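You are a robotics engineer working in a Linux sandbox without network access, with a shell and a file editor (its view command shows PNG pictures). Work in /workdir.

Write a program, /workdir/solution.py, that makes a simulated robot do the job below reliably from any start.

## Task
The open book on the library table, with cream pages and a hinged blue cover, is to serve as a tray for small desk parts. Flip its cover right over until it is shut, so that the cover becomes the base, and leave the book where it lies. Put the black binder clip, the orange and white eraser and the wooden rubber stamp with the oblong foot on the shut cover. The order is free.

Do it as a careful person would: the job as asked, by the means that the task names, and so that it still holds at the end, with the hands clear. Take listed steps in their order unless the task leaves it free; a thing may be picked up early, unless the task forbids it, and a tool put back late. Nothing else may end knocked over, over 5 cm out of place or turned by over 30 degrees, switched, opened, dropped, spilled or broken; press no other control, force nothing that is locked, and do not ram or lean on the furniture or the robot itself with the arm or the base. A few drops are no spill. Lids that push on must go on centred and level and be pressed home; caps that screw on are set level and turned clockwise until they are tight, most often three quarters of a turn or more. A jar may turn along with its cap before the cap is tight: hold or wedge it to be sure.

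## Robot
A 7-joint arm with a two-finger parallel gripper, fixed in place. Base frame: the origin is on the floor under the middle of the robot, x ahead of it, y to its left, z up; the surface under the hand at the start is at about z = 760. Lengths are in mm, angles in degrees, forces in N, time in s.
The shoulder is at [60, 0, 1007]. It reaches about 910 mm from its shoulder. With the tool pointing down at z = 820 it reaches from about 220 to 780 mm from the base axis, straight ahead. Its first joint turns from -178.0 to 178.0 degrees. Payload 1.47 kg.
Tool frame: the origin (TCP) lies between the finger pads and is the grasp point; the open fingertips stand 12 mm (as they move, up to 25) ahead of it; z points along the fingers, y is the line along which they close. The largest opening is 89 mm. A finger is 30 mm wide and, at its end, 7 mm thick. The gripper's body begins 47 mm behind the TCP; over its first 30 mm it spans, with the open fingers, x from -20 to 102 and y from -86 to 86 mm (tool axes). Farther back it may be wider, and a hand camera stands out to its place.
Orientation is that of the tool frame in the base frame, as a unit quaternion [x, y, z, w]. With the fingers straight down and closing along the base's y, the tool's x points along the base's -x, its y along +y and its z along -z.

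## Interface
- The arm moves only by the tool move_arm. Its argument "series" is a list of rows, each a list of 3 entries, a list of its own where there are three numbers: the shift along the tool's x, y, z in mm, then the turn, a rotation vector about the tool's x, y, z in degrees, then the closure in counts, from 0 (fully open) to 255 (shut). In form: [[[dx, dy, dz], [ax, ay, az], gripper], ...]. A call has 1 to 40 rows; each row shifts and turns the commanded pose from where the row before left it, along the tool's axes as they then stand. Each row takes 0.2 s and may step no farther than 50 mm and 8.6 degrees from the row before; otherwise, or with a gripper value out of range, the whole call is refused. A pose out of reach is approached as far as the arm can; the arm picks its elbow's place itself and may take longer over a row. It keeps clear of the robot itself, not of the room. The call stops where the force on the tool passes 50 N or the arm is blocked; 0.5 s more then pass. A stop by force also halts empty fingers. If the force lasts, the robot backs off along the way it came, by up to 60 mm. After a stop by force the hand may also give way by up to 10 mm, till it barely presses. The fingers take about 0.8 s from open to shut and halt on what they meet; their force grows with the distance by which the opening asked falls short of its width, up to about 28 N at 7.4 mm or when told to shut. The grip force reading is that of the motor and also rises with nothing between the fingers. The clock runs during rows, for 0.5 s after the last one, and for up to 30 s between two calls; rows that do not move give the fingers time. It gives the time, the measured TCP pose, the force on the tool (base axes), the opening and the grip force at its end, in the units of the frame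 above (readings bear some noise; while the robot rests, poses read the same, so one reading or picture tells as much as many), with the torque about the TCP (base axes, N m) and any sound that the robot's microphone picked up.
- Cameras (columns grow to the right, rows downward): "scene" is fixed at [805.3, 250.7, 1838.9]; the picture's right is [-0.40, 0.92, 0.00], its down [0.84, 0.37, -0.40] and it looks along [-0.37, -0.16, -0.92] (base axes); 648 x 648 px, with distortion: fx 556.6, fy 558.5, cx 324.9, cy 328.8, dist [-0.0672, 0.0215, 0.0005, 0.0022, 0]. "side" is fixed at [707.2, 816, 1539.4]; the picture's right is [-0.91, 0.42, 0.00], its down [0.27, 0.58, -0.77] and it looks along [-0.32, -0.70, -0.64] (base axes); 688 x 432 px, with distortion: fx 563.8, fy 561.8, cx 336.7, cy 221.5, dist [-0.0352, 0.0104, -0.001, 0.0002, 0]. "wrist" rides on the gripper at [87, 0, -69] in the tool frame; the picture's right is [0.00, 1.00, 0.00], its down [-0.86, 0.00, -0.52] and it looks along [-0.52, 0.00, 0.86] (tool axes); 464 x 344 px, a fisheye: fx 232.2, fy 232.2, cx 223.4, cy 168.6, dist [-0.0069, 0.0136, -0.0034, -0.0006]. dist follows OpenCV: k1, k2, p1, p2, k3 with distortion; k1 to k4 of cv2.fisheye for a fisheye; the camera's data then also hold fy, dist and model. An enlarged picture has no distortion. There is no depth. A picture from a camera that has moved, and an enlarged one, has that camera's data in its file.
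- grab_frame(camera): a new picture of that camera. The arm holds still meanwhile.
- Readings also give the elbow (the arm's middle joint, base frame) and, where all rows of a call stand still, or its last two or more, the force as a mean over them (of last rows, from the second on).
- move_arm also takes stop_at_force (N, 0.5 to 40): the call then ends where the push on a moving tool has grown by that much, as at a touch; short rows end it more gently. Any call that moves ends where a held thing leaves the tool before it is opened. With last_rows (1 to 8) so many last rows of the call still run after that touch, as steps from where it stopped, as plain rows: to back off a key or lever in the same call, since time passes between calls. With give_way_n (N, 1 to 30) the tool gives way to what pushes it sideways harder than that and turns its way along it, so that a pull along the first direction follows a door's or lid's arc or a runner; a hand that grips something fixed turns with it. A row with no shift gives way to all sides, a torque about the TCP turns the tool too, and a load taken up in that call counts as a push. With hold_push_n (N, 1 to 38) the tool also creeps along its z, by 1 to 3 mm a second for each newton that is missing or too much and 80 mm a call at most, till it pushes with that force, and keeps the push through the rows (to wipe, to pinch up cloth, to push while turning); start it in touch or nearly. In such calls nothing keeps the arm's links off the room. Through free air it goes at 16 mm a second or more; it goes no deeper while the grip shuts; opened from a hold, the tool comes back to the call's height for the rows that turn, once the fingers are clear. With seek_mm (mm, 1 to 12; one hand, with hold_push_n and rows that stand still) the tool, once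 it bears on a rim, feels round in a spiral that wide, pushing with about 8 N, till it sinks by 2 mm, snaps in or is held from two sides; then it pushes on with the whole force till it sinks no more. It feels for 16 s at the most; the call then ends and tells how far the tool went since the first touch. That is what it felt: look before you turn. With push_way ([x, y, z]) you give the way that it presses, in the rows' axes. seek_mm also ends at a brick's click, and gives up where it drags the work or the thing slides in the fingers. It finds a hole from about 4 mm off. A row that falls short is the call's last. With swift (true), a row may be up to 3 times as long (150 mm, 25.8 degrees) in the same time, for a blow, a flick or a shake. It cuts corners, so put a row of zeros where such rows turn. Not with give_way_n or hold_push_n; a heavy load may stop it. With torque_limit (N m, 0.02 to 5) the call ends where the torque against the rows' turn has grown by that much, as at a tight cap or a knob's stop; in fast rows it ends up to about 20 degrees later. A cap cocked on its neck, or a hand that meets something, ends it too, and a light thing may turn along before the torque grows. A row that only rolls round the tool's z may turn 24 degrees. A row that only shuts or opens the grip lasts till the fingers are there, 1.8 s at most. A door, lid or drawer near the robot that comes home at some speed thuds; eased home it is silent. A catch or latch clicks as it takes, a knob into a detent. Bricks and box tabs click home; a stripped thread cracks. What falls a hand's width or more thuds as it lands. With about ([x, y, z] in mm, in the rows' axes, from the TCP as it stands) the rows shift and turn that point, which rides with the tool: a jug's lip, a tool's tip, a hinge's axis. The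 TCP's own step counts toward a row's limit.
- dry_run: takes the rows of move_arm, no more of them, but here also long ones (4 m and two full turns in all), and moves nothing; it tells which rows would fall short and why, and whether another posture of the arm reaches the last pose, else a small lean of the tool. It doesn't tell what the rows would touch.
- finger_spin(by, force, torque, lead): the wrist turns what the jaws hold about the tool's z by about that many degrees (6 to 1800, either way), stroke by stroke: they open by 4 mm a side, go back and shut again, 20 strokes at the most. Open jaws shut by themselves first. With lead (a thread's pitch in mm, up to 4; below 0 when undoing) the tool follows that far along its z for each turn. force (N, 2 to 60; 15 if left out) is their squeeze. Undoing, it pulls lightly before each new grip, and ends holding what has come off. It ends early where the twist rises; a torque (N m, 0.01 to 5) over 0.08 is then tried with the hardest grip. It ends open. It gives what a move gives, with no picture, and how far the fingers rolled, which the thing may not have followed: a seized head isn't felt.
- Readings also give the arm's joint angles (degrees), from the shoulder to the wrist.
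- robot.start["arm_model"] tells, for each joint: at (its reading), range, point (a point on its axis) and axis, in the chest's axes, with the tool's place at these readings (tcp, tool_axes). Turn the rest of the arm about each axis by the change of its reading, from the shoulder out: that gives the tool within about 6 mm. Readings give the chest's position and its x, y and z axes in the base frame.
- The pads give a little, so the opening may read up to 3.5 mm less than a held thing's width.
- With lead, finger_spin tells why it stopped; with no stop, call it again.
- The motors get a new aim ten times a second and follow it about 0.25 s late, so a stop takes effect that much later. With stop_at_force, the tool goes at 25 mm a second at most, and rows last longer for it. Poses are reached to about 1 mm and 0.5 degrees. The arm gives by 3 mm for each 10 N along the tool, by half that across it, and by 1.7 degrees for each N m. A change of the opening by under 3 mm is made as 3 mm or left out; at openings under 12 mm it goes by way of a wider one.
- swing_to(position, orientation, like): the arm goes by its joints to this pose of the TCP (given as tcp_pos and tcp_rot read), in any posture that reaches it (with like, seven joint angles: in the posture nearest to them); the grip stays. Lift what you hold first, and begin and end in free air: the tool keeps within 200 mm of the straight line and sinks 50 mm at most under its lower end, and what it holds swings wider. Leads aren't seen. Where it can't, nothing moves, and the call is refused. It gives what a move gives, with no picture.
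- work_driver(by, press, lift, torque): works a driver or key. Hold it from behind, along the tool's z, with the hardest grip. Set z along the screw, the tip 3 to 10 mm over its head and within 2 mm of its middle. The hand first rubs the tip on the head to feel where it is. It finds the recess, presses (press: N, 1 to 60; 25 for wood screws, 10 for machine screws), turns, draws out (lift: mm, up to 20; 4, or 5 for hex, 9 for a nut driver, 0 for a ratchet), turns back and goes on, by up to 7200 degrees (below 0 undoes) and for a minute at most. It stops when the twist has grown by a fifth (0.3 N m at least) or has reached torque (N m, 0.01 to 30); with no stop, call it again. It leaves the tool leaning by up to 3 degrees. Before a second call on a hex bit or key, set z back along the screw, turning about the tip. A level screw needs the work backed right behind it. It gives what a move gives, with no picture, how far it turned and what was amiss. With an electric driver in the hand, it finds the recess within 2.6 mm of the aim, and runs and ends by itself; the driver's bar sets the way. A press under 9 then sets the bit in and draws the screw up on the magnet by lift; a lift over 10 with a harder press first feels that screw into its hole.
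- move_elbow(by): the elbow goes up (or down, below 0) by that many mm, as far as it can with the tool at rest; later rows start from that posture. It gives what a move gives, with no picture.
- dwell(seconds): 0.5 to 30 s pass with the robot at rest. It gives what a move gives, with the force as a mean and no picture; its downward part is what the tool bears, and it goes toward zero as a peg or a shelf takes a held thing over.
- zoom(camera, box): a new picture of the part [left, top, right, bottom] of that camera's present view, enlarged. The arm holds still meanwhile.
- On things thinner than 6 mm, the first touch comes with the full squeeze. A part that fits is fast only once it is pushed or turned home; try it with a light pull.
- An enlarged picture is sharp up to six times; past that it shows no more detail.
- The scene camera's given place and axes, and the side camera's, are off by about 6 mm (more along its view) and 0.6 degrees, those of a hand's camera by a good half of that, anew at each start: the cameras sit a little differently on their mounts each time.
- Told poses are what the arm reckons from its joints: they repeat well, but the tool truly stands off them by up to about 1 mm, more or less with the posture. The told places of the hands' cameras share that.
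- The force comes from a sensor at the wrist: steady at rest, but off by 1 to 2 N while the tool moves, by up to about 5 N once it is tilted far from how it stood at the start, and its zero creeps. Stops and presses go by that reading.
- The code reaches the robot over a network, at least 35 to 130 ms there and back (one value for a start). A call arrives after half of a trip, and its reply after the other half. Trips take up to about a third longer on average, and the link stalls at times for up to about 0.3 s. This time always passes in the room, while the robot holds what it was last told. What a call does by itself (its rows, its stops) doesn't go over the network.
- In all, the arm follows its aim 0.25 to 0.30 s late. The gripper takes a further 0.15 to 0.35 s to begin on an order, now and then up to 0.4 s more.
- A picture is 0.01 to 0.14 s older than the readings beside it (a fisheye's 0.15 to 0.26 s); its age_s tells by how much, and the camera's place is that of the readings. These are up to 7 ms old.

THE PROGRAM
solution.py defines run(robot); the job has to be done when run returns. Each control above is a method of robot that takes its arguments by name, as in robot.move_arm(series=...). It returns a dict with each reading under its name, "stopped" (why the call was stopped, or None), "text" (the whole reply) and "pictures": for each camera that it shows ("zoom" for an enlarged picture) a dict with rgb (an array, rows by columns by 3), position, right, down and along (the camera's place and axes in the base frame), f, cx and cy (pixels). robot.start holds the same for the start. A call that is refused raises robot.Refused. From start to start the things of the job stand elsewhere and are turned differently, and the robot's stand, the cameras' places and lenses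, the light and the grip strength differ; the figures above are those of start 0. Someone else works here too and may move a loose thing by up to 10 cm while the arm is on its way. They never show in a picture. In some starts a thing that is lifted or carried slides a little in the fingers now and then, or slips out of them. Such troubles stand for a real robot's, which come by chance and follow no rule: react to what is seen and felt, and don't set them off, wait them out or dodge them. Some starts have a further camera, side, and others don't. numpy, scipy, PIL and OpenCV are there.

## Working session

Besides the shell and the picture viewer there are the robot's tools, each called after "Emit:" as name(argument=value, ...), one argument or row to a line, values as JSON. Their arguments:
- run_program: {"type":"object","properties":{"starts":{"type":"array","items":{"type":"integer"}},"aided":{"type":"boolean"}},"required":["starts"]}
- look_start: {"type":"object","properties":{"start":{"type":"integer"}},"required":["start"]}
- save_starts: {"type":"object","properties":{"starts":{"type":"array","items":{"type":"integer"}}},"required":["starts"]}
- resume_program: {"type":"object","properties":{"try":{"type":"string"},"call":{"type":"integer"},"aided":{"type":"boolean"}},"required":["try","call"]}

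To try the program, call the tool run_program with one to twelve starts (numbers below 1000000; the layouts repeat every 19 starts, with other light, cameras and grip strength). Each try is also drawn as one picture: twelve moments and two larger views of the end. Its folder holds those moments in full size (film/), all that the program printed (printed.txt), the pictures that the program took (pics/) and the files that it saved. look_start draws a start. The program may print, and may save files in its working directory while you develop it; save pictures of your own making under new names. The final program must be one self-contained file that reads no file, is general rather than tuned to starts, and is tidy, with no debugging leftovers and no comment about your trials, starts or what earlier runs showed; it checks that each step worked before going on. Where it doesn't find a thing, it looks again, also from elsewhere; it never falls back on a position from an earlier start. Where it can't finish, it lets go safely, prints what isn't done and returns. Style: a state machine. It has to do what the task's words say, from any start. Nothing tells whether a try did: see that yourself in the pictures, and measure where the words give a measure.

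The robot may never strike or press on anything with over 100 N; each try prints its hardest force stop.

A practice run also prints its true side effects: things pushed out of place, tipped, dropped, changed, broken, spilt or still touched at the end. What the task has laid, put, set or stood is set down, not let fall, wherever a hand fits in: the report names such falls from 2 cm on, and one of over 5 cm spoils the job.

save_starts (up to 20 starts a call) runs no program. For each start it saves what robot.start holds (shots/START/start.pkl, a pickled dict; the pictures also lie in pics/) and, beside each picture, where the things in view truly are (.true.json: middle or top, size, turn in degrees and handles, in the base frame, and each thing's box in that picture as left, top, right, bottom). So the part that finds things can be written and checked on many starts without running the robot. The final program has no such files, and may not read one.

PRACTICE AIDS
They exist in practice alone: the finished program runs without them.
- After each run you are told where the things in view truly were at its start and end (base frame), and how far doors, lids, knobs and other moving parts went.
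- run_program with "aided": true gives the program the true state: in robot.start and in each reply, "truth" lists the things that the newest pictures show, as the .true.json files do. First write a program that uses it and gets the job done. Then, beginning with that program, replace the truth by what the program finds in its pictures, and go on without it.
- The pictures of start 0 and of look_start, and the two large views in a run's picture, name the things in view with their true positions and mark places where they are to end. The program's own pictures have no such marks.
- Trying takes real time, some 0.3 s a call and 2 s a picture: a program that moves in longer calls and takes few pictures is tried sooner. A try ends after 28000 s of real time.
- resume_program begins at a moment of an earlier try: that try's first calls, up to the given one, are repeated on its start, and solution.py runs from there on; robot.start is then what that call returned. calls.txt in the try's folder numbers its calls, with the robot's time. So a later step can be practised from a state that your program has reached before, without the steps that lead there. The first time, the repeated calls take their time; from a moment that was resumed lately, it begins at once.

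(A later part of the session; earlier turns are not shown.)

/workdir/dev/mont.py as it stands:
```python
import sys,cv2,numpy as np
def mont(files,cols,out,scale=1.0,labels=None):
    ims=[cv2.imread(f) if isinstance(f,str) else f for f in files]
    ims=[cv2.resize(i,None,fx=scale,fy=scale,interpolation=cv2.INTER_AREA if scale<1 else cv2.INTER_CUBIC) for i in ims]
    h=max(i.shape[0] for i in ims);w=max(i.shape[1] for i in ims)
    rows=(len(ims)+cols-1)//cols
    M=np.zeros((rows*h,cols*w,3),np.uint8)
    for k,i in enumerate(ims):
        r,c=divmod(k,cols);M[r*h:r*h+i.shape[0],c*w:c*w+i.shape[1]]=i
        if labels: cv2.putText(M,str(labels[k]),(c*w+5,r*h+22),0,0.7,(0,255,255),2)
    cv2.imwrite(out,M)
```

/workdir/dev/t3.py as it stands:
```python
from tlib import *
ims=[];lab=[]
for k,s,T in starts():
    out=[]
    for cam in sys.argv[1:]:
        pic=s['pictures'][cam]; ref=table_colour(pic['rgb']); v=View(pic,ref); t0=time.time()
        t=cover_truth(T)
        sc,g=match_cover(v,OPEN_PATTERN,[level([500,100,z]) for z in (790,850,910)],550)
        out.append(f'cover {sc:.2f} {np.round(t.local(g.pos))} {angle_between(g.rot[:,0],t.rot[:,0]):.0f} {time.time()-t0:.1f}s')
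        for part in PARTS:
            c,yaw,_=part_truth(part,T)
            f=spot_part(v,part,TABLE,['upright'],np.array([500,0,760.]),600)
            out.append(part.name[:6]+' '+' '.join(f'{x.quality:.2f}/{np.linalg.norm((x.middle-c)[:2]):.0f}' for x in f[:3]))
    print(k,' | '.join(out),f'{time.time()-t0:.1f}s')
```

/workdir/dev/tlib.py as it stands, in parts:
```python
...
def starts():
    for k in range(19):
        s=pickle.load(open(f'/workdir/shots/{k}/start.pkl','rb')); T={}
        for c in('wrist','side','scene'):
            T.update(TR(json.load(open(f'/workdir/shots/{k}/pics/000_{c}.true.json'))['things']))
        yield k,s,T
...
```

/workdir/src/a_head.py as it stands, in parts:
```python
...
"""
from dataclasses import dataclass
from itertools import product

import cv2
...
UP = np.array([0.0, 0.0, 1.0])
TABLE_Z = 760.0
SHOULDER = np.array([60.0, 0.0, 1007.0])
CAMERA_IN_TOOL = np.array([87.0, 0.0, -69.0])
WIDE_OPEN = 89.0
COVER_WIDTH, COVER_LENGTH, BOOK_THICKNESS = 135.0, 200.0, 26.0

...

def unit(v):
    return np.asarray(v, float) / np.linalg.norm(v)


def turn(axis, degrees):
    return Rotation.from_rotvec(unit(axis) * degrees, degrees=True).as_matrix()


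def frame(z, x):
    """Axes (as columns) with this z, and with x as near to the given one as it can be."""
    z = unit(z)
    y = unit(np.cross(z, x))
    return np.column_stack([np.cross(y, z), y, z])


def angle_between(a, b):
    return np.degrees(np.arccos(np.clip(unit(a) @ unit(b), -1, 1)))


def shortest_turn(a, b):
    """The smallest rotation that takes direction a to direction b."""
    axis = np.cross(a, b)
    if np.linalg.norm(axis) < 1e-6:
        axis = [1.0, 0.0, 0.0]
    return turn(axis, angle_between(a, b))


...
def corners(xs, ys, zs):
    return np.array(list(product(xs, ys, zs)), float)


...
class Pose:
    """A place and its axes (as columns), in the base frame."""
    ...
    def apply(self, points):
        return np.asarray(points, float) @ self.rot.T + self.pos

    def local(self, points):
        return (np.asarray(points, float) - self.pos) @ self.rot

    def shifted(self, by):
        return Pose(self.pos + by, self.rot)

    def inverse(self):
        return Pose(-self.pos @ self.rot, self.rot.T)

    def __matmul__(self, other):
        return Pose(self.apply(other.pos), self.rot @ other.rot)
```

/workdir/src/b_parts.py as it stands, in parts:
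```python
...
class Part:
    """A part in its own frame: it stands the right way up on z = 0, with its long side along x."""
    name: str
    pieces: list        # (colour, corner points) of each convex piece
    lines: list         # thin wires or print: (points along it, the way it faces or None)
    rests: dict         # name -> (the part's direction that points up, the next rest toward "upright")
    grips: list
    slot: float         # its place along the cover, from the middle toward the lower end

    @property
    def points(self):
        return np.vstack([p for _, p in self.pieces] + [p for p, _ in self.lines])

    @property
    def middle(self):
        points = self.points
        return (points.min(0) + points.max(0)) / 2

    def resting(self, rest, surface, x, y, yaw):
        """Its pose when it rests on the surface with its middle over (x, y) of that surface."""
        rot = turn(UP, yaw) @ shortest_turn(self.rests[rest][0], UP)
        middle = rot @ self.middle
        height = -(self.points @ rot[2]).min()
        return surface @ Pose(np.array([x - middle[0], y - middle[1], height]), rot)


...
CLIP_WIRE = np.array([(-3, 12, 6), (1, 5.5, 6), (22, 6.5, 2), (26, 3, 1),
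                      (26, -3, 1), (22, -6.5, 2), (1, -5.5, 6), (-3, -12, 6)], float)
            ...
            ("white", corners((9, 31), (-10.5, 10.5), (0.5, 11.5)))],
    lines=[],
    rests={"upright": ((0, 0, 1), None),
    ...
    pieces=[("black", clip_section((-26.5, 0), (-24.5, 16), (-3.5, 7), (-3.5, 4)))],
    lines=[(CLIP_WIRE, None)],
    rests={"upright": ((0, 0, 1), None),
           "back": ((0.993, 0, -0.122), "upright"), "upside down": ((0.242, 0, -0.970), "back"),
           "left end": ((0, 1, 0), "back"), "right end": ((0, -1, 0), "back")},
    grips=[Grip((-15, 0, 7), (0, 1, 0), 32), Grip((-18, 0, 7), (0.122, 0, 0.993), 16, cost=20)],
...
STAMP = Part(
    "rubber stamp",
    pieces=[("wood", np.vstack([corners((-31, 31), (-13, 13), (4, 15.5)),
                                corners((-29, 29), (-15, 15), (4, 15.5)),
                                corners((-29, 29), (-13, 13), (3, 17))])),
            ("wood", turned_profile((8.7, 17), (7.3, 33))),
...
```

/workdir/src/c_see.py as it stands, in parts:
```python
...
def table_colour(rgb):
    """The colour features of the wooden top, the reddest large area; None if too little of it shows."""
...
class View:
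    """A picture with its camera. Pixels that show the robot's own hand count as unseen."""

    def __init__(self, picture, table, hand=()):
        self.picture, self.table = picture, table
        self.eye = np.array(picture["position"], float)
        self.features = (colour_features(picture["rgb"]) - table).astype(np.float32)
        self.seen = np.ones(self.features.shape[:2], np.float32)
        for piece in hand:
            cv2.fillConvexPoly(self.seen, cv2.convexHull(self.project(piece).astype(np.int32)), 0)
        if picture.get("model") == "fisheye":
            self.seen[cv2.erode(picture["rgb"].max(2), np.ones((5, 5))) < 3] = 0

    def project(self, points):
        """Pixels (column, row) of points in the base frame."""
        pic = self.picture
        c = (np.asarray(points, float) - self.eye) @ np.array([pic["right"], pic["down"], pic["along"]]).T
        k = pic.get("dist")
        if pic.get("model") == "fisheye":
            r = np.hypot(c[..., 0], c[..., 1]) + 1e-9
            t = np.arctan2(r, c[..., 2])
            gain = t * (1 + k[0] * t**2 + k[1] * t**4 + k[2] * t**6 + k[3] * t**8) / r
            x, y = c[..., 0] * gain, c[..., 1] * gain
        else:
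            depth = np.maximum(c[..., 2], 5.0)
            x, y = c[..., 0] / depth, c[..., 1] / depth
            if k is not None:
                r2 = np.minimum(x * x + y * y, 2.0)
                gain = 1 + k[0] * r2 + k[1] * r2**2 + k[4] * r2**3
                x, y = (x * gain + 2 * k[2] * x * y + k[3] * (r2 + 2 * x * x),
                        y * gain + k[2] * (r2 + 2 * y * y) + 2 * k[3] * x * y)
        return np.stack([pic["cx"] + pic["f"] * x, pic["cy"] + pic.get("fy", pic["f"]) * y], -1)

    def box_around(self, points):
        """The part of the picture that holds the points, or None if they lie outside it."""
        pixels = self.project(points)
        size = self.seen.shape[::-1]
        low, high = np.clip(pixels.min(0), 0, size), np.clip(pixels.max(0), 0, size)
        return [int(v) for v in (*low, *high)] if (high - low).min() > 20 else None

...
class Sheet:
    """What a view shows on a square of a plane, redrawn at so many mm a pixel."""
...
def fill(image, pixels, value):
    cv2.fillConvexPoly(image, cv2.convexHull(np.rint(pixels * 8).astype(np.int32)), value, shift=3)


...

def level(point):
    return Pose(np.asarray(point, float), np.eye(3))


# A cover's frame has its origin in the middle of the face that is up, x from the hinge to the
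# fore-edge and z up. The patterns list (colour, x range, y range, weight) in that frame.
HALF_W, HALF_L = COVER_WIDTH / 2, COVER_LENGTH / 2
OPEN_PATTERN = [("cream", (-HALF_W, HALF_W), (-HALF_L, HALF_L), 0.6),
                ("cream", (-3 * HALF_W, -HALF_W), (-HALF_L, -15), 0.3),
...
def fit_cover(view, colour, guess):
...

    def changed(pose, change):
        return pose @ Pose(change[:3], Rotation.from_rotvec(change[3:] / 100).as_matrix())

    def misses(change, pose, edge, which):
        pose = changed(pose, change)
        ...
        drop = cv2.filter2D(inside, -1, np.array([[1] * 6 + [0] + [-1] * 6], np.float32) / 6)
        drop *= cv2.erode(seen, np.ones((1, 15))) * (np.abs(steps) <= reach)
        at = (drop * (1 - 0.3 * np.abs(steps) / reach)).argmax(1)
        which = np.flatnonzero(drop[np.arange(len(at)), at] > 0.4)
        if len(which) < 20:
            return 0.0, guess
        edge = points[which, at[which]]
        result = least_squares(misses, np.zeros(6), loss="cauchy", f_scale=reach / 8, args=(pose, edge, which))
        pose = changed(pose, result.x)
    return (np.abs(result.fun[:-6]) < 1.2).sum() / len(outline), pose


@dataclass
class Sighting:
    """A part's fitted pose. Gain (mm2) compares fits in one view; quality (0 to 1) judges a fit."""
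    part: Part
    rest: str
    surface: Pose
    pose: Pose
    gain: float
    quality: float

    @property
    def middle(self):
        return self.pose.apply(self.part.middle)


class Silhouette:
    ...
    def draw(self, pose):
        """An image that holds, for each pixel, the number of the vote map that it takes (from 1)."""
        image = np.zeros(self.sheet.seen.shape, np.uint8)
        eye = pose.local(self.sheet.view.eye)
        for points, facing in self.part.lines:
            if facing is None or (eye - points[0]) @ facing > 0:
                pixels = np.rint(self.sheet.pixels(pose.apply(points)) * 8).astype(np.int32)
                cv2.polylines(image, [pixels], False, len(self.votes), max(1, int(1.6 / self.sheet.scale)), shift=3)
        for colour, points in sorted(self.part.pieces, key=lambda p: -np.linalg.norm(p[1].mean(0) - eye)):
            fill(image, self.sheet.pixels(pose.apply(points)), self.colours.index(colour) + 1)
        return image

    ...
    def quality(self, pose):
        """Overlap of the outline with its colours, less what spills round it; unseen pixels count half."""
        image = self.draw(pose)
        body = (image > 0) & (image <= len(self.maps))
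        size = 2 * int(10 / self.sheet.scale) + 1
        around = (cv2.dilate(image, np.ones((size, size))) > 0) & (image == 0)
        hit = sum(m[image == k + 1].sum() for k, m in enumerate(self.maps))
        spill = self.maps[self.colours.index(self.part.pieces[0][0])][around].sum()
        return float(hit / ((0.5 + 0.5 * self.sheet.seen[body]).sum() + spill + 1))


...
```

```bash
cd /workdir && python - <<'EOF'
s=open('src/a_head.py').read()
s=s.replace('''from dataclasses import dataclass
from itertools import product
''','''from collections import Counter
from dataclasses import dataclass
from enum import Enum, auto
from itertools import combinations, product
''')
s=s.replace('''    def inverse(self):''','''    def nudged(self, change):
        """Moved in its own axes by change[:3] and turned by change[3:] (hundredths of a radian)."""
        return self @ Pose(change[:3], Rotation.from_rotvec(change[3:] / 100).as_matrix())

    def degrees_from(self, other):
        return np.degrees(np.arccos(np.clip((np.sum(self.rot * other.rot) - 1) / 2, -1, 1)))

    def inverse(self):''')
s=s.replace('''        return Pose(self.apply(other.pos), self.rot @ other.rot)

''','''        return Pose(self.apply(other.pos), self.rot @ other.rot)


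def level(point):
    return Pose(np.asarray(point, float), np.eye(3))


TABLE = level([0, 0, TABLE_Z])

''')
s=s.replace('''COVER_WIDTH, COVER_LENGTH, BOOK_THICKNESS = 135.0, 200.0, 26.0''','''HALF_W, HALF_L = 67.5, 100.0        # half the width and half the length of the cover''')
s=s.replace('''def unit(v):''','''def unit(v):''')
open('src/a_head.py','w').write(s)

s=open('src/b_parts.py').read()
s=s.replace('''@dataclass
class Part:''','''@dataclass(eq=False)
class Part:''')
s=s.replace('''    lines: list         # thin wires or print: (points along it, the way it faces or None)''','''    wires: list         # points along each thin wire''')
s=s.replace('''[p for p, _ in self.lines])''','''self.wires)''')
s=s.replace('lines=[]','wires=[]').replace('lines=[(CLIP_WIRE, None)]','wires=[CLIP_WIRE]')
s=s.replace('''           "back": ((0.993, 0, -0.122), "upright"), "upside down": ((0.242, 0, -0.970), "back"),
''','''           "back": ((0.993, 0, -0.122), "upright"),
''')
s=s.replace('''    @property
    def points(self):''','''    @cached_property
    def points(self):''').replace('''    @property
    def middle(self):
        points = self.points
        return (points.min(0) + points.max(0)) / 2''','''    @cached_property
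    def middle(self):
        return (self.points.min(0) + self.points.max(0)) / 2''')
open('src/b_parts.py','w').write(s)
s=open('src/a_head.py').read()
s=s.replace('from itertools import','from functools import cached_property, lru_cache\nfrom itertools import')
open('src/a_head.py','w').write(s)

s=open('src/c_see.py').read()
s=s.replace('''    def __init__(self, picture, table, hand=()):
        self.picture, self.table = picture, table
        self.eye = np.array(picture["position"], float)
''','''    def __init__(self, picture, table, hand=(), mount_error=np.zeros(6)):
        self.picture = picture
        axes = np.column_stack([picture["right"], picture["down"], picture["along"]])
        self.told = Pose(np.array(picture["position"], float), axes)
        self.camera = self.told.nudged(mount_error)
        self.eye = self.camera.pos
''')
s=s.replace('''        c = (np.asarray(points, float) - self.eye) @ np.array([pic["right"], pic["down"], pic["along"]]).T
''','''        c = self.camera.local(points)
''')
s=s.replace('''def level(point):
    return Pose(np.asarray(point, float), np.eye(3))


''','')
s=s.replace('HALF_W, HALF_L = COVER_WIDTH / 2, COVER_LENGTH / 2\n','')
s=s.replace('''    def changed(pose, change):
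        return pose @ Pose(change[:3], Rotation.from_rotvec(change[3:] / 100).as_matrix())

''','').replace('changed(pose, change)','pose.nudged(change)').replace('changed(pose, result.x)','pose.nudged(result.x)')
s=s.replace('''        for points, facing in self.part.lines:
            if facing is None or (eye - points[0]) @ facing > 0:
                pixels = np.rint(self.sheet.pixels(pose.apply(points)) * 8).astype(np.int32)
                cv2.polylines(image, [pixels], False, len(self.votes), max(1, int(1.6 / self.sheet.scale)), shift=3)
''','''        for points in self.part.wires:
            pixels = np.rint(self.sheet.pixels(pose.apply(points)) * 8).astype(np.int32)
            cv2.polylines(image, [pixels], False, len(self.votes), max(1, int(1.6 / self.sheet.scale)), shift=3)
''')
s=s.replace('''        """Overlap of the outline with its colours, less what spills round it; unseen pixels count half."""
        image = self.draw(pose)
        body = (image > 0) & (image <= len(self.maps))
        size = 2 * int(10 / self.sheet.scale) + 1
        around = (cv2.dilate(image, np.ones((size, size))) > 0) & (image == 0)
        hit = sum(m[image == k + 1].sum() for k, m in enumerate(self.maps))
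        spill = self.maps[self.colours.index(self.part.pieces[0][0])][around].sum()
        return float(hit / ((0.5 + 0.5 * self.sheet.seen[body]).sum() + spill + 1))
''','''        """Overlap of the outline with the patch of its colours; unseen pixels count half."""
        image = self.draw(pose)
        body = (image > 0) & (image <= len(self.maps))
        if not body.any():
            return 0.0
        hit = sum(m[image == k + 1].sum() for k, m in enumerate(self.maps))
        main = self.maps[self.colours.index(self.part.pieces[0][0])]
        disc = np.ones((2 * int(2 / self.sheet.scale) + 1,) * 2)
        solid = cv2.morphologyEx((main > 0.5).astype(np.uint8), cv2.MORPH_OPEN, disc)
        _, patches = cv2.connectedComponents(solid | body)
        spill = main[np.isin(patches, np.unique(patches[body])) & (image == 0)].sum()
        return float(hit / ((0.5 + 0.5 * self.sheet.seen[body]).sum() + spill + 1))
''')
s+='''def fit_mount(shots):
    """The error of the hand camera's told place, from (view, fitted cover) pairs of one cover.

    Returns that error, the cover's pose, and the largest disagreement (mm) that is left.
    """
    outline = corners((-HALF_W, HALF_W), (-HALF_L, HALF_L), [0])
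    measured = [view.camera.local(cover.apply(outline)) for view, cover in shots]
    first = shots[0][1]

    def misses(x):
        points = first.nudged(x[6:]).apply(outline)
        across = []
        for (view, _), seen in zip(shots, measured):
            expected = view.told.nudged(x[:6]).local(points)
            across.append(expected[:, :2] - seen[:, :2] * expected[:, 2:] / seen[:, 2:])
        return np.r_[np.ravel(across), x[:3] / 6, x[3:6] / 0.8]

    result = least_squares(misses, np.zeros(12))
    return result.x[:6], first.nudged(result.x[6:]), np.abs(result.fun[:-6]).max()


'''
open('src/c_see.py','w').write(s)
EOF
cat > src/d_hand.py <<'EOF'
# ---------------------------------------------------------------- the hand and its reach

WRIST_BEHIND_TCP, WRIST_OFFSET, ARM_STRETCH, ROLL_LIMIT = 247.0, 76.0, 636.0, 140.0


def fingertip(opening):
    """How far the fingertips stand ahead of the TCP; the fingers swing on links 55 mm long."""
    return np.sqrt(55.0**2 - (opening / 2 - 9) ** 2) - 30


def hand_pieces(opening):
    """Convex pieces of the hand in the tool's frame: fingers, knuckles and body."""
    tip, inner = fingertip(opening), opening / 2
    pieces = [np.vstack([corners((-20, 30), (-52, 52), [-47]), corners((-38, 38), (-52, 52), [-150])])]
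    for s in (-1, 1):
        pieces.append(np.vstack([corners((-15, 15), (s * inner, s * (inner + 7)), [tip]),
                                 corners((-15, 15), (s * inner, s * (inner + 14)), (tip - 11, tip - 45))]))
        pieces.append(np.vstack([corners((-14, 14), (s * inner, s * (inner + 17)), [tip - 38]),
                                 corners((-12, 12), [s * (54 + 0.37 * opening)], [-42 - 0.3 * opening]),
                                 corners((-12, 12), (s * inner / 2, s * 52), [-60])]))
    return pieces


def cloud(pieces, spacing=14.0):
    """Points all over convex pieces: their corners, and one more for each cell that they fill."""
    filling = np.array([a + t * (b - a) for piece in pieces for a, b in combinations(piece, 2)
                        for t in (0.25, 0.5, 0.75)])
    _, first = np.unique(np.floor(filling / spacing), axis=0, return_index=True)
    return np.vstack(pieces + [filling[first]])


@lru_cache
def hand_points(opening):
    """The whole hand, with its camera and the box on its other side, as points in the tool's frame."""
    camera = np.array([(x, y, z) for x, z in ((30, -110), (76, -78), (98, -66), (110, -88)) for y in (-14, 14)])
    return cloud(hand_pieces(opening) + [camera, corners((-55, -30), (-20, 20), (-84, -120))])


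def outward(point):
    return unit((point - SHOULDER) * (1, 1, 0))


def aimed(pos, z, roll=0.0):
    """The tool pose that points along z; at a roll of 0 the last joint is mid-range."""
    return Pose(pos, turn(z, roll) @ frame(z, outward(pos - WRIST_BEHIND_TCP * unit(z))))


def roll_of(tool):
    x, y, _ = tool.rot[:, 0] @ frame(tool.z, outward(tool.pos - WRIST_BEHIND_TCP * tool.z))
    return np.degrees(np.arctan2(y, x))


def overreach(tool):
    """How much (mm) the arm would have to stretch past its length; below 0 within reach."""
    wrist = tool.pos - WRIST_BEHIND_TCP * tool.z - SHOULDER
    along = wrist @ tool.z
    return np.hypot(along, np.linalg.norm(wrist - along * tool.z) - WRIST_OFFSET) - ARM_STRETCH


def reachable(*tools):
    return all(overreach(t) <= 0 and abs(roll_of(t)) <= ROLL_LIMIT for t in tools)


def between(start, goal, count):
    """Evenly spaced tool poses from start to goal; the last joint never passes its stop."""
    first, last = roll_of(start), roll_of(goal)
    return [aimed(start.pos + t * (goal.pos - start.pos), start.z + t * (goal.z - start.z),
                  first + t * (last - first)) for t in np.linspace(0, 1, count + 1)]


def viewpoint(target, distance, lean=12.0, sideways=0.0, roll=0.0):
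    """A tool pose whose camera has the target in clear view; it leans out farther if it has to."""
    out = outward(target)
    for tilt in np.arange(lean, 70, 4):
        z = turn(out, sideways) @ turn(np.cross(out, UP), tilt) @ -UP
        rot = turn(z, roll) @ frame(z, out)
        sight = rot @ turn((0, 1, 0), -17) @ UP
        tool = Pose(target - sight * distance - rot @ CAMERA_IN_TOOL, rot)
        if overreach(tool) < -10:
            break
    return tool


EOF
cat > src/e_plan.py <<'EOF'
# ---------------------------------------------------------------- planning

@dataclass
class Block:
    """An obstacle: a box, grown sideways by a radius."""
    pose: Pose
    half: np.ndarray
    radius: float = 0.0

    @classmethod
    def around(cls, pose, points):
        low, high = points.min(0), points.max(0)
        return cls(pose @ level((low + high) / 2), (high - low) / 2)

    def gaps(self, points):
        """Distance of each point from the block; below 0 inside it."""
        q = np.abs(self.pose.local(points)) - self.half
        side = np.hypot(*np.maximum(q[:, :2], 0).T) + np.minimum(q[:, :2].max(1), 0) - self.radius
        return np.hypot(np.maximum(side, 0), np.maximum(q[:, 2], 0)) + np.minimum(np.maximum(side, q[:, 2]), 0)


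FLAT_THINGS = Block(TABLE, np.array([2000.0, 2000.0, 15.0]))


def clearance(points, blocks):
    return min((block.gaps(points).min() for block in blocks), default=np.inf)


class Tabletop:
    """A map of the table from a fixed camera: where it is bare, and how far its edge is."""

    def __init__(self, view):
        self.sheet = Sheet(view, TABLE.shifted(SHOULDER * (1, 1, 0)), 1200, 10.0)
        wood = cv2.morphologyEx((self.sheet.colour("table") > 0.5).astype(np.uint8), cv2.MORPH_OPEN, np.ones((5, 5)))
        top = np.zeros_like(wood)
        if wood.any():
            fill(top, np.argwhere(wood)[:, ::-1], 1)
        self.inland = cv2.distanceTransform(top, cv2.DIST_L2, 5) * self.sheet.scale
        self.cluttered = cv2.dilate(top & (1 - wood), np.ones((5, 5)))

    def risk(self, point):
        """How unwise it is to carry a thing there: high up, near the edge or over other things."""
        col, row = (self.sheet.plane.local(point)[:2] / self.sheet.scale + self.sheet.half).astype(int)
        return 3 + 6 * int(self.cluttered[row, col]) + (point[2] - TABLE_Z) * np.exp(-self.inland[row, col] / 90)


def plan_route(start, goal, shape, blocks, margin=25.0, tabletop=None):
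    """Tool poses from start to goal that keep the shape (points in the tool's frame) off the blocks.

    With a map of the table, the route is one for carrying: it stays low and bends away from the edge.
    """
    blocks = blocks + [FLAT_THINGS]
    length = np.linalg.norm((goal.pos - start.pos)[:2])
    turning = max(start.degrees_from(goal), abs(roll_of(goal) - roll_of(start)))
    straight = between(start, goal, int(max(length / 30, turning / 12)) + 2)
    share = np.linspace(0, 1, len(straight))
    ends = [clearance(tool.apply(shape), blocks) for tool in (start, goal)]
    needs = np.minimum(margin, np.minimum(ends[0] + 0.4 * share * length, ends[1] + 0.4 * (1 - share) * length)) - 2
    sideways = np.cross(goal.pos - start.pos, UP) / max(length, 1.0)
    best = (np.inf, None)
    for bend in (0, -0.1, 0.1, -0.2, 0.2, -0.3, 0.3):
        path = [tool.shifted(sideways * 4 * bend * length * t * (1 - t)) for tool, t in zip(straight, share)]
        heights = []
        for tool, need in zip(path, needs):
            points = tool.apply(shape) - tool.pos[2] * UP
            height = min(start.pos[2], goal.pos[2]) if tabletop else tool.pos[2]
            while clearance(points + height * UP, blocks) < need:
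                height += 8
            heights.append(height)
        heights[0], heights[-1] = start.pos[2], goal.pos[2]
        heights = np.max(heights - 1.5 * length * np.abs(share[:, None] - share), axis=1)
        path = [tool.shifted((height - tool.pos[2]) * UP) for tool, height in zip(path, heights)]
        cost = 1000 * max(0.0, *map(overreach, path))
        if not tabletop and cost == 0:
            return path + [goal]
        if tabletop:
            cost += sum(tabletop.risk(b.pos) * np.linalg.norm(b.pos - a.pos) for a, b in zip(path, path[1:]))
        best = min(best, (cost, path), key=lambda option: option[0])
    return best[1] + [goal]


CAGE_OPENING, CAGE_DEPTH = 44.0, 18.0


def plan_flip(cover):
    """Tool poses that cage the open cover's fore-edge and carry it over: (before, arc, after), or None.

    The edge rides on the lower finger, passes to the other one at the top, and slides off at the end.
    """
    free = cover.rot[:, 0]
    for lean, shift, sign in product((12, 24, 36), (0, -25, -50), (1, -1)):
        hinge_line = cover.rot[:, 1] * np.sign(cover.rot[:, 1] @ outward(cover.pos))
        hinge = cover.pos - HALF_W * free + shift * hinge_line
        across = unit(np.cross(hinge_line, UP))
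        across *= -np.sign(across @ free)
        normal = np.cross(across, hinge_line)
        normal *= np.sign(normal[2])

        def radial(angle):
            return np.cos(np.radians(angle)) * across + np.sin(np.radians(angle)) * normal

        def caging(angle):
            tilt = np.interp(angle, (6, 183), (-62, 55))
            closing = radial(tilt)
            z = np.cos(np.radians(lean)) * radial(tilt - 90) + np.sin(np.radians(lean)) * hinge_line
            offset = closing * np.clip((angle - 90) / 25, -1, 1) * CAGE_OPENING / 2
            pos = hinge + 2 * HALF_W * radial(angle) + offset - z * (fingertip(CAGE_OPENING) - CAGE_DEPTH)
            return Pose(pos, frame(z, sign * np.cross(closing, z)))

        opened = np.degrees(np.arctan2(free @ normal, free @ across)) % 360
        arc = [caging(angle) for angle in np.linspace(opened + 4.5, 9, 46)]
        before = arc[0].shifted(55 * free)
        after = arc[-1].shifted(40 * across - 5 * normal)
        if reachable(before.shifted(60 * UP), before, *arc, after, after.shifted(80 * UP)):
            return before, arc, after
    return None


@dataclass
class Transfer:
    """How to take a part and where to let it go; held is the part's pose in the tool's frame."""
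    source: Sighting
    width: float
    opening: float
    grip: Pose
    held: Pose
    release: Pose
    target: Sighting

    @property
    def hover(self):
        return self.grip.shifted(-90 * self.grip.z)


def lowest(tool, points, surface):
    """The height over the surface of the lowest of these points in the tool's frame."""
    return surface.local(tool.apply(points))[:, 2].min()


def grip_options(sighting, tool_now):
    """The ways to grip a part within reach, as (cost, grip, tool pose), the cheapest first."""
    up, options = sighting.surface.z, []
    for grip, sign in product(sighting.part.grips, (1, -1)):
        axis = sign * sighting.pose.rot @ grip.axis
        if abs(axis @ up) > 0.25:
            continue
        point, hand = sighting.pose.apply(grip.point), hand_points(grip.width)
        tips = hand[hand[:, 2] > 0]
        askew = [(0, 0)] + ([] if sighting.part is STAMP else list(product((0, -6, 6, -12, 12), (0, -20, 20)))[1:])
        for (lean, skew), pitch in product(askew, range(-60, 61, 5)):
            y = turn(up, skew) @ axis
            rot = turn(y, pitch) @ frame(-up, np.cross(y, -up)) @ turn((1, 0, 0), lean)
            tool = Pose(point + rot[:, 2] * (19 - fingertip(grip.width)), rot)
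            tool = tool.shifted(up * max(0.0, 1.5 - lowest(tool, tips, sighting.surface)))
            if reachable(tool, tool.shifted(45 * UP), tool.shifted(-90 * tool.z)):
                cost = grip.cost + 0.5 * abs(pitch) + 1.5 * abs(lean) + 2 * abs(skew) + 0.03 * abs(roll_of(tool))
                options.append((cost + 0.06 * tool.degrees_from(tool_now), grip, tool))
    return sorted(options, key=lambda option: option[0])


def crowding(tool, opening, surface, blocks):
    """A cost for how near the hand comes to things on its way in to this pose; infinite if it hits."""
    hand = hand_points(opening)
    if lowest(tool, hand[hand[:, 2] < -20], surface) < 12:
        return np.inf
    gap = clearance(np.vstack([tool.apply(hand) - back * tool.z for back in (0, 30, 60, 90)]), blocks)
    return np.inf if gap < 4 else 3 * max(0.0, 20 - gap)


def plan_transfer(sighting, targets, blocks_on, tool_now):
    """The cheapest way to bring a part to any of the (cost, sighting) targets, or None.

    blocks_on(surface) gives the obstacles for work on that surface.
    """
    at_source, at_target = blocks_on(sighting.surface), blocks_on(targets[0][1].surface)
    best, best_cost = None, np.inf
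    for cost, grip, tool in grip_options(sighting, tool_now):
        if cost + targets[0][0] >= best_cost:
            break
        openings = [min(WIDE_OPEN, grip.width + play) for play in (28, 16)]
        extra, opening = min((crowding(tool, o, sighting.surface, at_source) + 15 * k, o)
                             for k, o in enumerate(openings))
        held = tool.inverse() @ sighting.pose
        axis, point = held.rot @ grip.axis, held.apply(grip.point)
        rot = shortest_turn(axis, (0, np.sign(axis[1]), 0)) @ held.rot
        held = Pose(point * (1, 0, 1) - rot @ grip.point, rot)
        for target_cost, target in targets:
            total = cost + extra + target_cost
            if total >= best_cost:
                break
            up, release = target.surface.z, target.pose @ held.inverse()
            if release.z @ up > -0.4:
                continue
            drop = max(0.0, 1 - lowest(release, hand_points(grip.width), target.surface))
            release = release.shifted(drop * up)
            if drop < 10 and reachable(release, release.shifted(50 * up), release.shifted(-80 * release.z)):
                total += drop + 0.03 * abs(roll_of(release)) + 0.2 * angle_between(release.z, -up)
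                total += crowding(release, openings[1], target.surface, at_target)
                if total < best_cost:
                    best, best_cost = Transfer(sighting, grip.width, opening, tool, held, release, target), total
    return best


def plan_targets(sighting, cover, blocks_on):
    """Where the part may go next, as (cost, sighting), the cheapest first.

    An upright part goes onto the cover; a fallen one is turned toward upright where it lies.
    """
    part, options = sighting.part, []
    rest = part.rests[sighting.rest][1] or "upright"
    if sighting.rest == "upright" or sighting.surface is not TABLE:
        surface, outline = cover, np.array([HALF_W, HALF_L])
        slot = part.slot * -np.sign(cover.rot[2, 1])
        spots = [(0.3 * abs(x) + 0.3 * abs(y - slot) + 25 * abs(np.sin(np.radians(yaw))), x, y, yaw)
                 for x, y, yaw in product((0, -24, 24), range(-65, 66, 13), range(0, 360, 30))]
    else:
        surface, outline = TABLE, np.inf
        x, y, _ = TABLE.local(sighting.middle)
        spots = [(0.0, x, y, yaw) for yaw in range(0, 360, 15)]
    blocks, body = blocks_on(surface), cloud([points for _, points in part.pieces] + part.wires)
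    for cost, *spot in spots:
        pose = part.resting(rest, surface, *spot)
        gap = clearance(pose.apply(body), blocks)
        if gap > 6 and (np.abs(surface.local(pose.apply(part.points))[:, :2]) < outline - 14).all():
            options.append((cost + 2 * max(0.0, 18 - gap), Sighting(part, rest, surface, pose, 0.0, 0.0)))
    return sorted(options, key=lambda option: option[0])


EOF
cat > src/f_robot.py <<'EOF'
# ---------------------------------------------------------------- the robot

class Mishap(Exception):
    """A step did not go as planned."""


class Slipped(Mishap):
    """The held part is no longer between the fingers."""


class Arm:
    """Moves the tool through poses given in the base frame, and checks that it gets there."""

    def __init__(self, robot):
        self.robot, self.reading, self.closure, self.holding = robot, robot.start, 0, False

    @property
    def tool(self):
        return Pose(np.array(self.reading["tcp_pos"], float), Rotation.from_quat(self.reading["tcp_rot"]).as_matrix())

    @property
    def opening(self):
        return float(np.clip(self.reading["opening"], 0, WIDE_OPEN))

    def run_rows(self, rows, **options):
        """Run the rows; returns why they were stopped, or None."""
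        for first in range(0, len(rows), 40):
            self.reading = self.robot.move_arm(series=rows[first:first + 40], **options)
            stopped = self.reading["stopped"]
            if self.holding and (self.opening < 5 or "left the tool" in (stopped or "")):
                raise Slipped("the part slipped out of the fingers")
            if stopped:
                return stopped
        return None

    def rows_through(self, poses, step):
        rows, last = [], self.tool
        for goal in poses:
            count = int(max(np.linalg.norm(goal.pos - last.pos) / step, goal.degrees_from(last) / 7)) + 1
            path = between(last, goal, count)
            while max(a.degrees_from(b) for a, b in zip(path, path[1:])) > 8:
                path = between(last, goal, len(path))
            for a, b in zip(path, path[1:]):
                turning = Rotation.from_matrix(a.rot.T @ b.rot).as_rotvec(degrees=True)
                rows.append([a.local(b.pos).tolist(), turning.tolist(), self.closure])
            last = goal
        return rows

    def check_arrival(self, goal):
        if np.linalg.norm(self.tool.pos - goal.pos) > 5 or self.tool.degrees_from(goal) > 3:
            raise Mishap("the arm fell short of its goal")

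    def move(self, *poses, step=45.0):
        """Go through free air."""
        stopped = self.run_rows(self.rows_through(poses, step))
        if stopped:
            raise Mishap(stopped)
        self.check_arrival(poses[-1])

    def feel(self, goal, force, step=5.0):
        """Go slowly toward the goal; returns whether the tool touched something on the way."""
        if self.run_rows(self.rows_through([goal], step), stop_at_force=force):
            return True
        self.check_arrival(goal)
        return False

    def jaws(self, opening):
        self.holding, self.closure = False, int(np.clip(round(255 * (1 - opening / WIDE_OPEN)), 0, 255))
        self.run_rows([[[0, 0, 0], [0, 0, 0], self.closure]])

    def take_working_posture(self):
        """Raise the elbow and bring the last joint to the middle of its range."""
        self.reading = self.robot.move_elbow(by=200)
        twist = self.reading["joint angles"][6]
        count = int(abs(twist) / 20) + 1
        self.run_rows([[[0, 0, 0], [0, 0, -twist / count], self.closure]] * count)


class Eyes:
    """Takes pictures; keeps each camera's table colour and the hand camera's mounting error."""

    def __init__(self, robot, arm):
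        self.robot, self.arm = robot, arm
        self.fixed = [camera for camera in ("scene", "side") if camera in robot.start["pictures"]]
        self.table_colours = {}
        self.mount_error = np.zeros(6)

    def view(self, camera, picture):
        table = self.table_colours.get(camera, USUAL_TABLE_COLOUR)
        if camera != "wrist":
            return View(picture, table)
        tool = self.arm.tool
        return View(picture, table, [tool.apply(p) for p in hand_pieces(self.arm.opening)], self.mount_error)

    def look(self, camera="wrist"):
        picture = self.robot.grab_frame(camera=camera)["pictures"][camera]
        colour, known = table_colour(picture["rgb"]), self.table_colours.get(camera)
        if colour is not None and (known is None or (np.abs(colour - known)[:2] < 0.2).all()):
            self.table_colours[camera] = colour
        return self.view(camera, picture)

    def close_up(self, wide, point, radius):
        """An enlarged view round the point; the wide view itself if the point lies outside it."""
        facing = Pose(point, frame(point - wide.eye, wide.camera.rot[:, 0]))
        box = wide.box_around(facing.apply(corners((-radius, radius), (-radius, radius), [0])))
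        if box is None:
            return wide
        return self.view("wrist", self.robot.zoom(camera="wrist", box=box)["pictures"]["zoom"])


EOF
cd dev && python - <<'EOF'
from tlib import *
for k,s,T in starts():
    print(k,[np.round(table_colour(s['pictures'][c]['rgb']),2).tolist() if table_colour(s['pictures'][c]['rgb']) is not None else None for c in('scene','side','wrist')])
EOF
python t3.py scene | cut -d'|' -f2-; python t3.py side
```

```text
0 [[0.49000000953674316, 0.5400000214576721, 4.46999979019165], [0.5199999809265137, 0.5899999737739563, 4.369999885559082], [0.5099999904632568, 0.5699999928474426, 4.409999847412109]]
1 [[0.49000000953674316, 0.550000011920929, 4.510000228881836], [0.33000001311302185, 0.49000000953674316, 4.550000190734863], [0.550000011920929, 0.6100000143051147, 4.400000095367432]]
2 [[0.49000000953674316, 0.5199999809265137, 4.369999885559082], [0.5299999713897705, 0.5699999928474426, 4.349999904632568], [0.47999998927116394, 0.5199999809265137, 4.289999961853027]]
3 [[0.5, 0.6100000143051147, 4.510000228881836], [0.5099999904632568, 0.5899999737739563, 4.579999923706055], [0.5400000214576721, 0.6399999856948853, 4.409999847412109]]
4 [[0.4699999988079071, 0.5, 4.5], [0.5199999809265137, 0.5299999713897705, 4.289999961853027], [0.4000000059604645, 0.4699999988079071, 4.349999904632568]]
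5 [[0.5799999833106995, 0.5699999928474426, 4.340000152587891], [0.5299999713897705, 0.5400000214576721, 4.360000133514404], [0.5699999928474426, 0.550000011920929, 4.289999961853027]]
6 [[0.5099999904632568, 0.5699999928474426, 4.46999979019165], [0.47999998927116394, 0.5400000214576721, 4.630000114440918], [0.5199999809265137, 0.5799999833106995, 4.380000114440918]]
7 [[0.46000000834465027, 0.5299999713897705, 4.460000038146973], [0.5400000214576721, 0.6000000238418579, 4.449999809265137], [0.41999998688697815, 0.5199999809265137, 4.409999847412109]]
8 [[0.49000000953674316, 0.550000011920929, 4.5], [0.47999998927116394, 0.550000011920929, 4.690000057220459], [0.4699999988079071, 0.5600000023841858, 4.579999923706055]]
9 [[0.47999998927116394, 0.5400000214576721, 4.460000038146973], [0.4699999988079071, 0.5600000023841858, 4.539999961853027], [0.46000000834465027, 0.5400000214576721, 4.380000114440918]]
10 [[0.49000000953674316, 0.5099999904632568, 4.539999961853027], [0.44999998807907104, 0.5199999809265137, 4.539999961853027], [0.46000000834465027, 0.5, 4.519999980926514]]
11 [[0.5099999904632568, 0.5299999713897705, 4.510000228881836], [0.5199999809265137, 0.5699999928474426, 4.400000095367432], [0.5, 0.5099999904632568, 4.449999809265137]]
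12 [[0.47999998927116394, 0.5799999833106995, 4.46999979019165], [0.4699999988079071, 0.5699999928474426, 4.659999847412109], [0.49000000953674316, 0.6100000143051147, 4.610000133514404]]
13 [[0.5799999833106995, 0.6000000238418579, 4.510000228881836], [0.550000011920929, 0.5799999833106995, 4.420000076293945], [0.5299999713897705, 0.5699999928474426, 4.449999809265137]]
14 [[0.5, 0.6000000238418579, 4.619999885559082], [0.5099999904632568, 0.5899999737739563, 4.670000076293945], [0.4300000071525574, 0.5600000023841858, 4.679999828338623]]
15 [[0.550000011920929, 0.6000000238418579, 4.28000020980835], [0.5099999904632568, 0.5699999928474426, 4.460000038146973], [0.5, 0.5600000023841858, 4.559999942779541]]
16 [[0.49000000953674316, 0.550000011920929, 4.349999904632568], [0.5099999904632568, 0.5600000023841858, 4.400000095367432], [0.4699999988079071, 0.5699999928474426, 4.440000057220459]]
17 [[0.5199999809265137, 0.5400000214576721, 4.329999923706055], [0.5299999713897705, 0.6000000238418579, 4.050000190734863], [0.4699999988079071, 0.5, 4.400000095367432]]
18 [[0.47999998927116394, 0.550000011920929, 4.570000171661377], [0.4699999988079071, 0.5400000214576721, 4.630000114440918], [0.47999998927116394, 0.5600000023841858, 4.650000095367432]]
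 eraser 0.82/1 | binder 0.73/31 0.44/339 0.41/244 | rubber 0.86/3 0.86/3 0.54/269 0.6s
 eraser 0.75/11 | binder 0.78/9 0.41/304 0.32/333 | rubber 0.92/9 0.58/365 0.44/105 0.5s
 eraser 0.81/7 | binder 0.79/9 0.42/316 0.34/621 | rubber 0.94/8 0.63/84 0.28/421 0.5s
 eraser 0.81/14 | binder 0.69/34 0.40/316 0.22/529 | rubber 0.85/13 0.45/181 0.43/519 0.5s
 eraser 0.76/8 | binder 0.78/34 0.44/203 0.40/188 | rubber 0.93/4 0.66/76 0.31/484 0.5s
 eraser 0.84/3 | binder 0.73/27 0.40/366 0.39/333 | rubber 0.91/7 0.57/160 0.49/577 0.5s
 eraser 0.78/15 | binder 0.75/13 0.41/402 0.29/385 | rubber 0.81/20 0.31/484 0.31/480 0.5s
 eraser 0.76/8 | binder 0.70/37 0.40/403 0.39/250 | rubber 0.85/8 0.85/7 0.60/258 0.5s
 eraser 0.81/7 | binder 0.79/8 0.39/365 0.38/524 | rubber 0.79/5 0.79/5 0.46/416 0.5s
 eraser 0.81/5 | binder 0.69/22 0.41/286 0.23/844 | rubber 0.88/7 0.44/262 0.40/259 0.5s
 eraser 0.74/9 | binder 0.75/8 0.40/395 0.24/487 | rubber 0.84/4 0.83/4 0.70/134 0.5s
 eraser 0.85/15 | binder 0.75/12 0.27/373 0.20/174 | rubber 0.91/13 0.91/14 0.57/370 0.5s
 eraser 0.84/5 | binder 0.68/655 0.52/399 0.45/201 | rubber 0.94/2 0.55/362 0.31/197 0.5s
 eraser 0.80/4 | binder 0.75/9 0.65/401 0.28/380 | rubber 0.85/3 0.85/3 0.55/271 0.5s
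 eraser 0.70/8 | binder 0.77/33 0.38/325 0.28/604 | rubber 0.80/3 0.79/4 0.35/212 0.5s
 eraser 0.79/6 | binder 0.75/37 0.37/359 0.28/527 | rubber 0.77/8 0.77/8 0.77/8 0.5s
 eraser 0.82/4 | binder 0.76/30 0.48/386 0.47/387 | rubber 0.91/3 0.31/359 0.28/117 0.5s
 eraser 0.77/15 | binder 0.81/13 0.40/323 0.36/167 | rubber 0.93/15 0.73/312 0.34/203 0.5s
 eraser 0.80/7 | binder 0.83/37 0.46/616 0.33/224 | rubber 0.80/12 0.79/12 0.43/242 0.5s
0 cover 0.82 [-2. -8. 29.] 3 0.3s | eraser 0.76/5 | binder 0.84/5 0.35/272 0.32/272 | rubber 0.50/12 0.50/10 0.23/282 0.6s
1 cover 0.86 [ 71.  -0. -30.] 3 0.3s | eraser 0.63/12 | binder 0.71/10 0.38/326 0.34/491 | rubber 0.59/15 0.58/15 0.47/361 0.5s
2 cover 0.77 [-19. -12.  29.] 3 0.3s | eraser 0.75/7 | binder 0.73/10 0.57/354 0.32/450 | rubber 0.86/7 0.86/6 0.75/9 0.6s
3 cover 0.84 [-16.   5.  26.] 3 0.3s | eraser 0.75/11 | binder 0.75/15 0.43/319 0.42/319 | rubber 0.81/14 0.81/14 0.49/186 0.5s
4 cover 0.82 [-46. -47. -88.] 3 0.3s | eraser 0.43/26 0.18/652 0.02/667 | binder 0.41/21 0.36/252 0.36/248 | rubber 0.56/25 0.56/22 0.38/86 0.6s
5 cover 0.87 [134. -37. -80.] 3 0.3s | eraser 0.65/11 | binder 0.53/5 0.41/394 0.37/406 | rubber 0.83/12 0.48/152 0.44/682 0.5s
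6 cover 0.80 [-23.   4.  26.] 3 0.3s | eraser 0.75/16 | binder 0.79/17 0.56/698 0.40/653 | rubber 0.81/18 0.80/18 0.80/18 0.5s
7 cover 0.88 [113. -37. -81.] 3 0.3s | eraser 0.68/4 | binder 0.68/30 0.40/401 0.37/293 | rubber 0.86/3 0.57/251 0.46/622 0.5s
8 cover 0.76 [-7. -5. 28.] 3 0.3s | eraser 0.69/7 | binder 0.86/40 0.24/526 0.22/500 | rubber 0.49/18 0.49/16 0.49/18 0.5s
9 cover 0.86 [117. -48. -79.] 3 0.3s | eraser 0.77/6 | binder 0.73/27 0.42/325 0.35/406 | rubber 0.75/6 0.74/6 0.32/267 0.6s
10 cover 0.82 [ 79.   0. -30.] 3 0.3s | eraser 0.60/7 | binder 0.73/10 0.32/372 0.30/325 | rubber 0.83/6 0.82/7 0.49/118 0.5s
11 cover 0.78 [-10. -16.  30.] 3 0.3s | eraser 0.72/2 | binder 0.83/2 0.41/509 0.27/327 | rubber 0.70/5 0.70/3 0.41/248 0.6s
12 cover 0.81 [-30.  -1.  26.] 3 0.3s | eraser 0.79/4 | binder 0.55/397 0.53/631 0.36/333 | rubber 0.59/5 0.59/6 0.59/5 0.5s
13 cover 0.82 [ 86.  -8. -28.] 3 0.3s | eraser 0.34/3 | binder 0.39/32 0.35/406 0.28/488 | rubber 0.80/3 0.80/3 0.52/266 0.5s
14 cover 0.86 [-9.  5. 26.] 3 0.3s | eraser 0.62/10 | binder 0.74/14 0.74/330 0.49/420 | rubber 0.76/13 0.76/12 0.42/221 0.5s
15 cover 0.87 [102. -26. -84.] 3 0.3s | eraser 0.64/8 | binder 0.64/37 0.45/334 0.36/308 | rubber 0.84/8 0.28/449 0.28/450 0.6s
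16 cover 0.88 [-28. -43. -88.] 3 0.3s | eraser 0.71/5 | binder 0.77/31 0.36/383 0.29/365 | rubber 0.46/4 0.41/357 0.41/355 0.5s
17 cover 0.78 [ 4.  5. 27.] 9 0.3s | eraser 0.63/9 | binder 0.85/3 0.34/356 0.27/357 | rubber 0.79/6 0.78/6 0.38/314 0.5s
18 cover 0.85 [-13.   1.  27.] 3 0.3s | eraser 0.75/8 | binder 0.81/4 0.46/307 0.46/308 | rubber 0.80/7 0.80/7 0.80/7 0.5s
```

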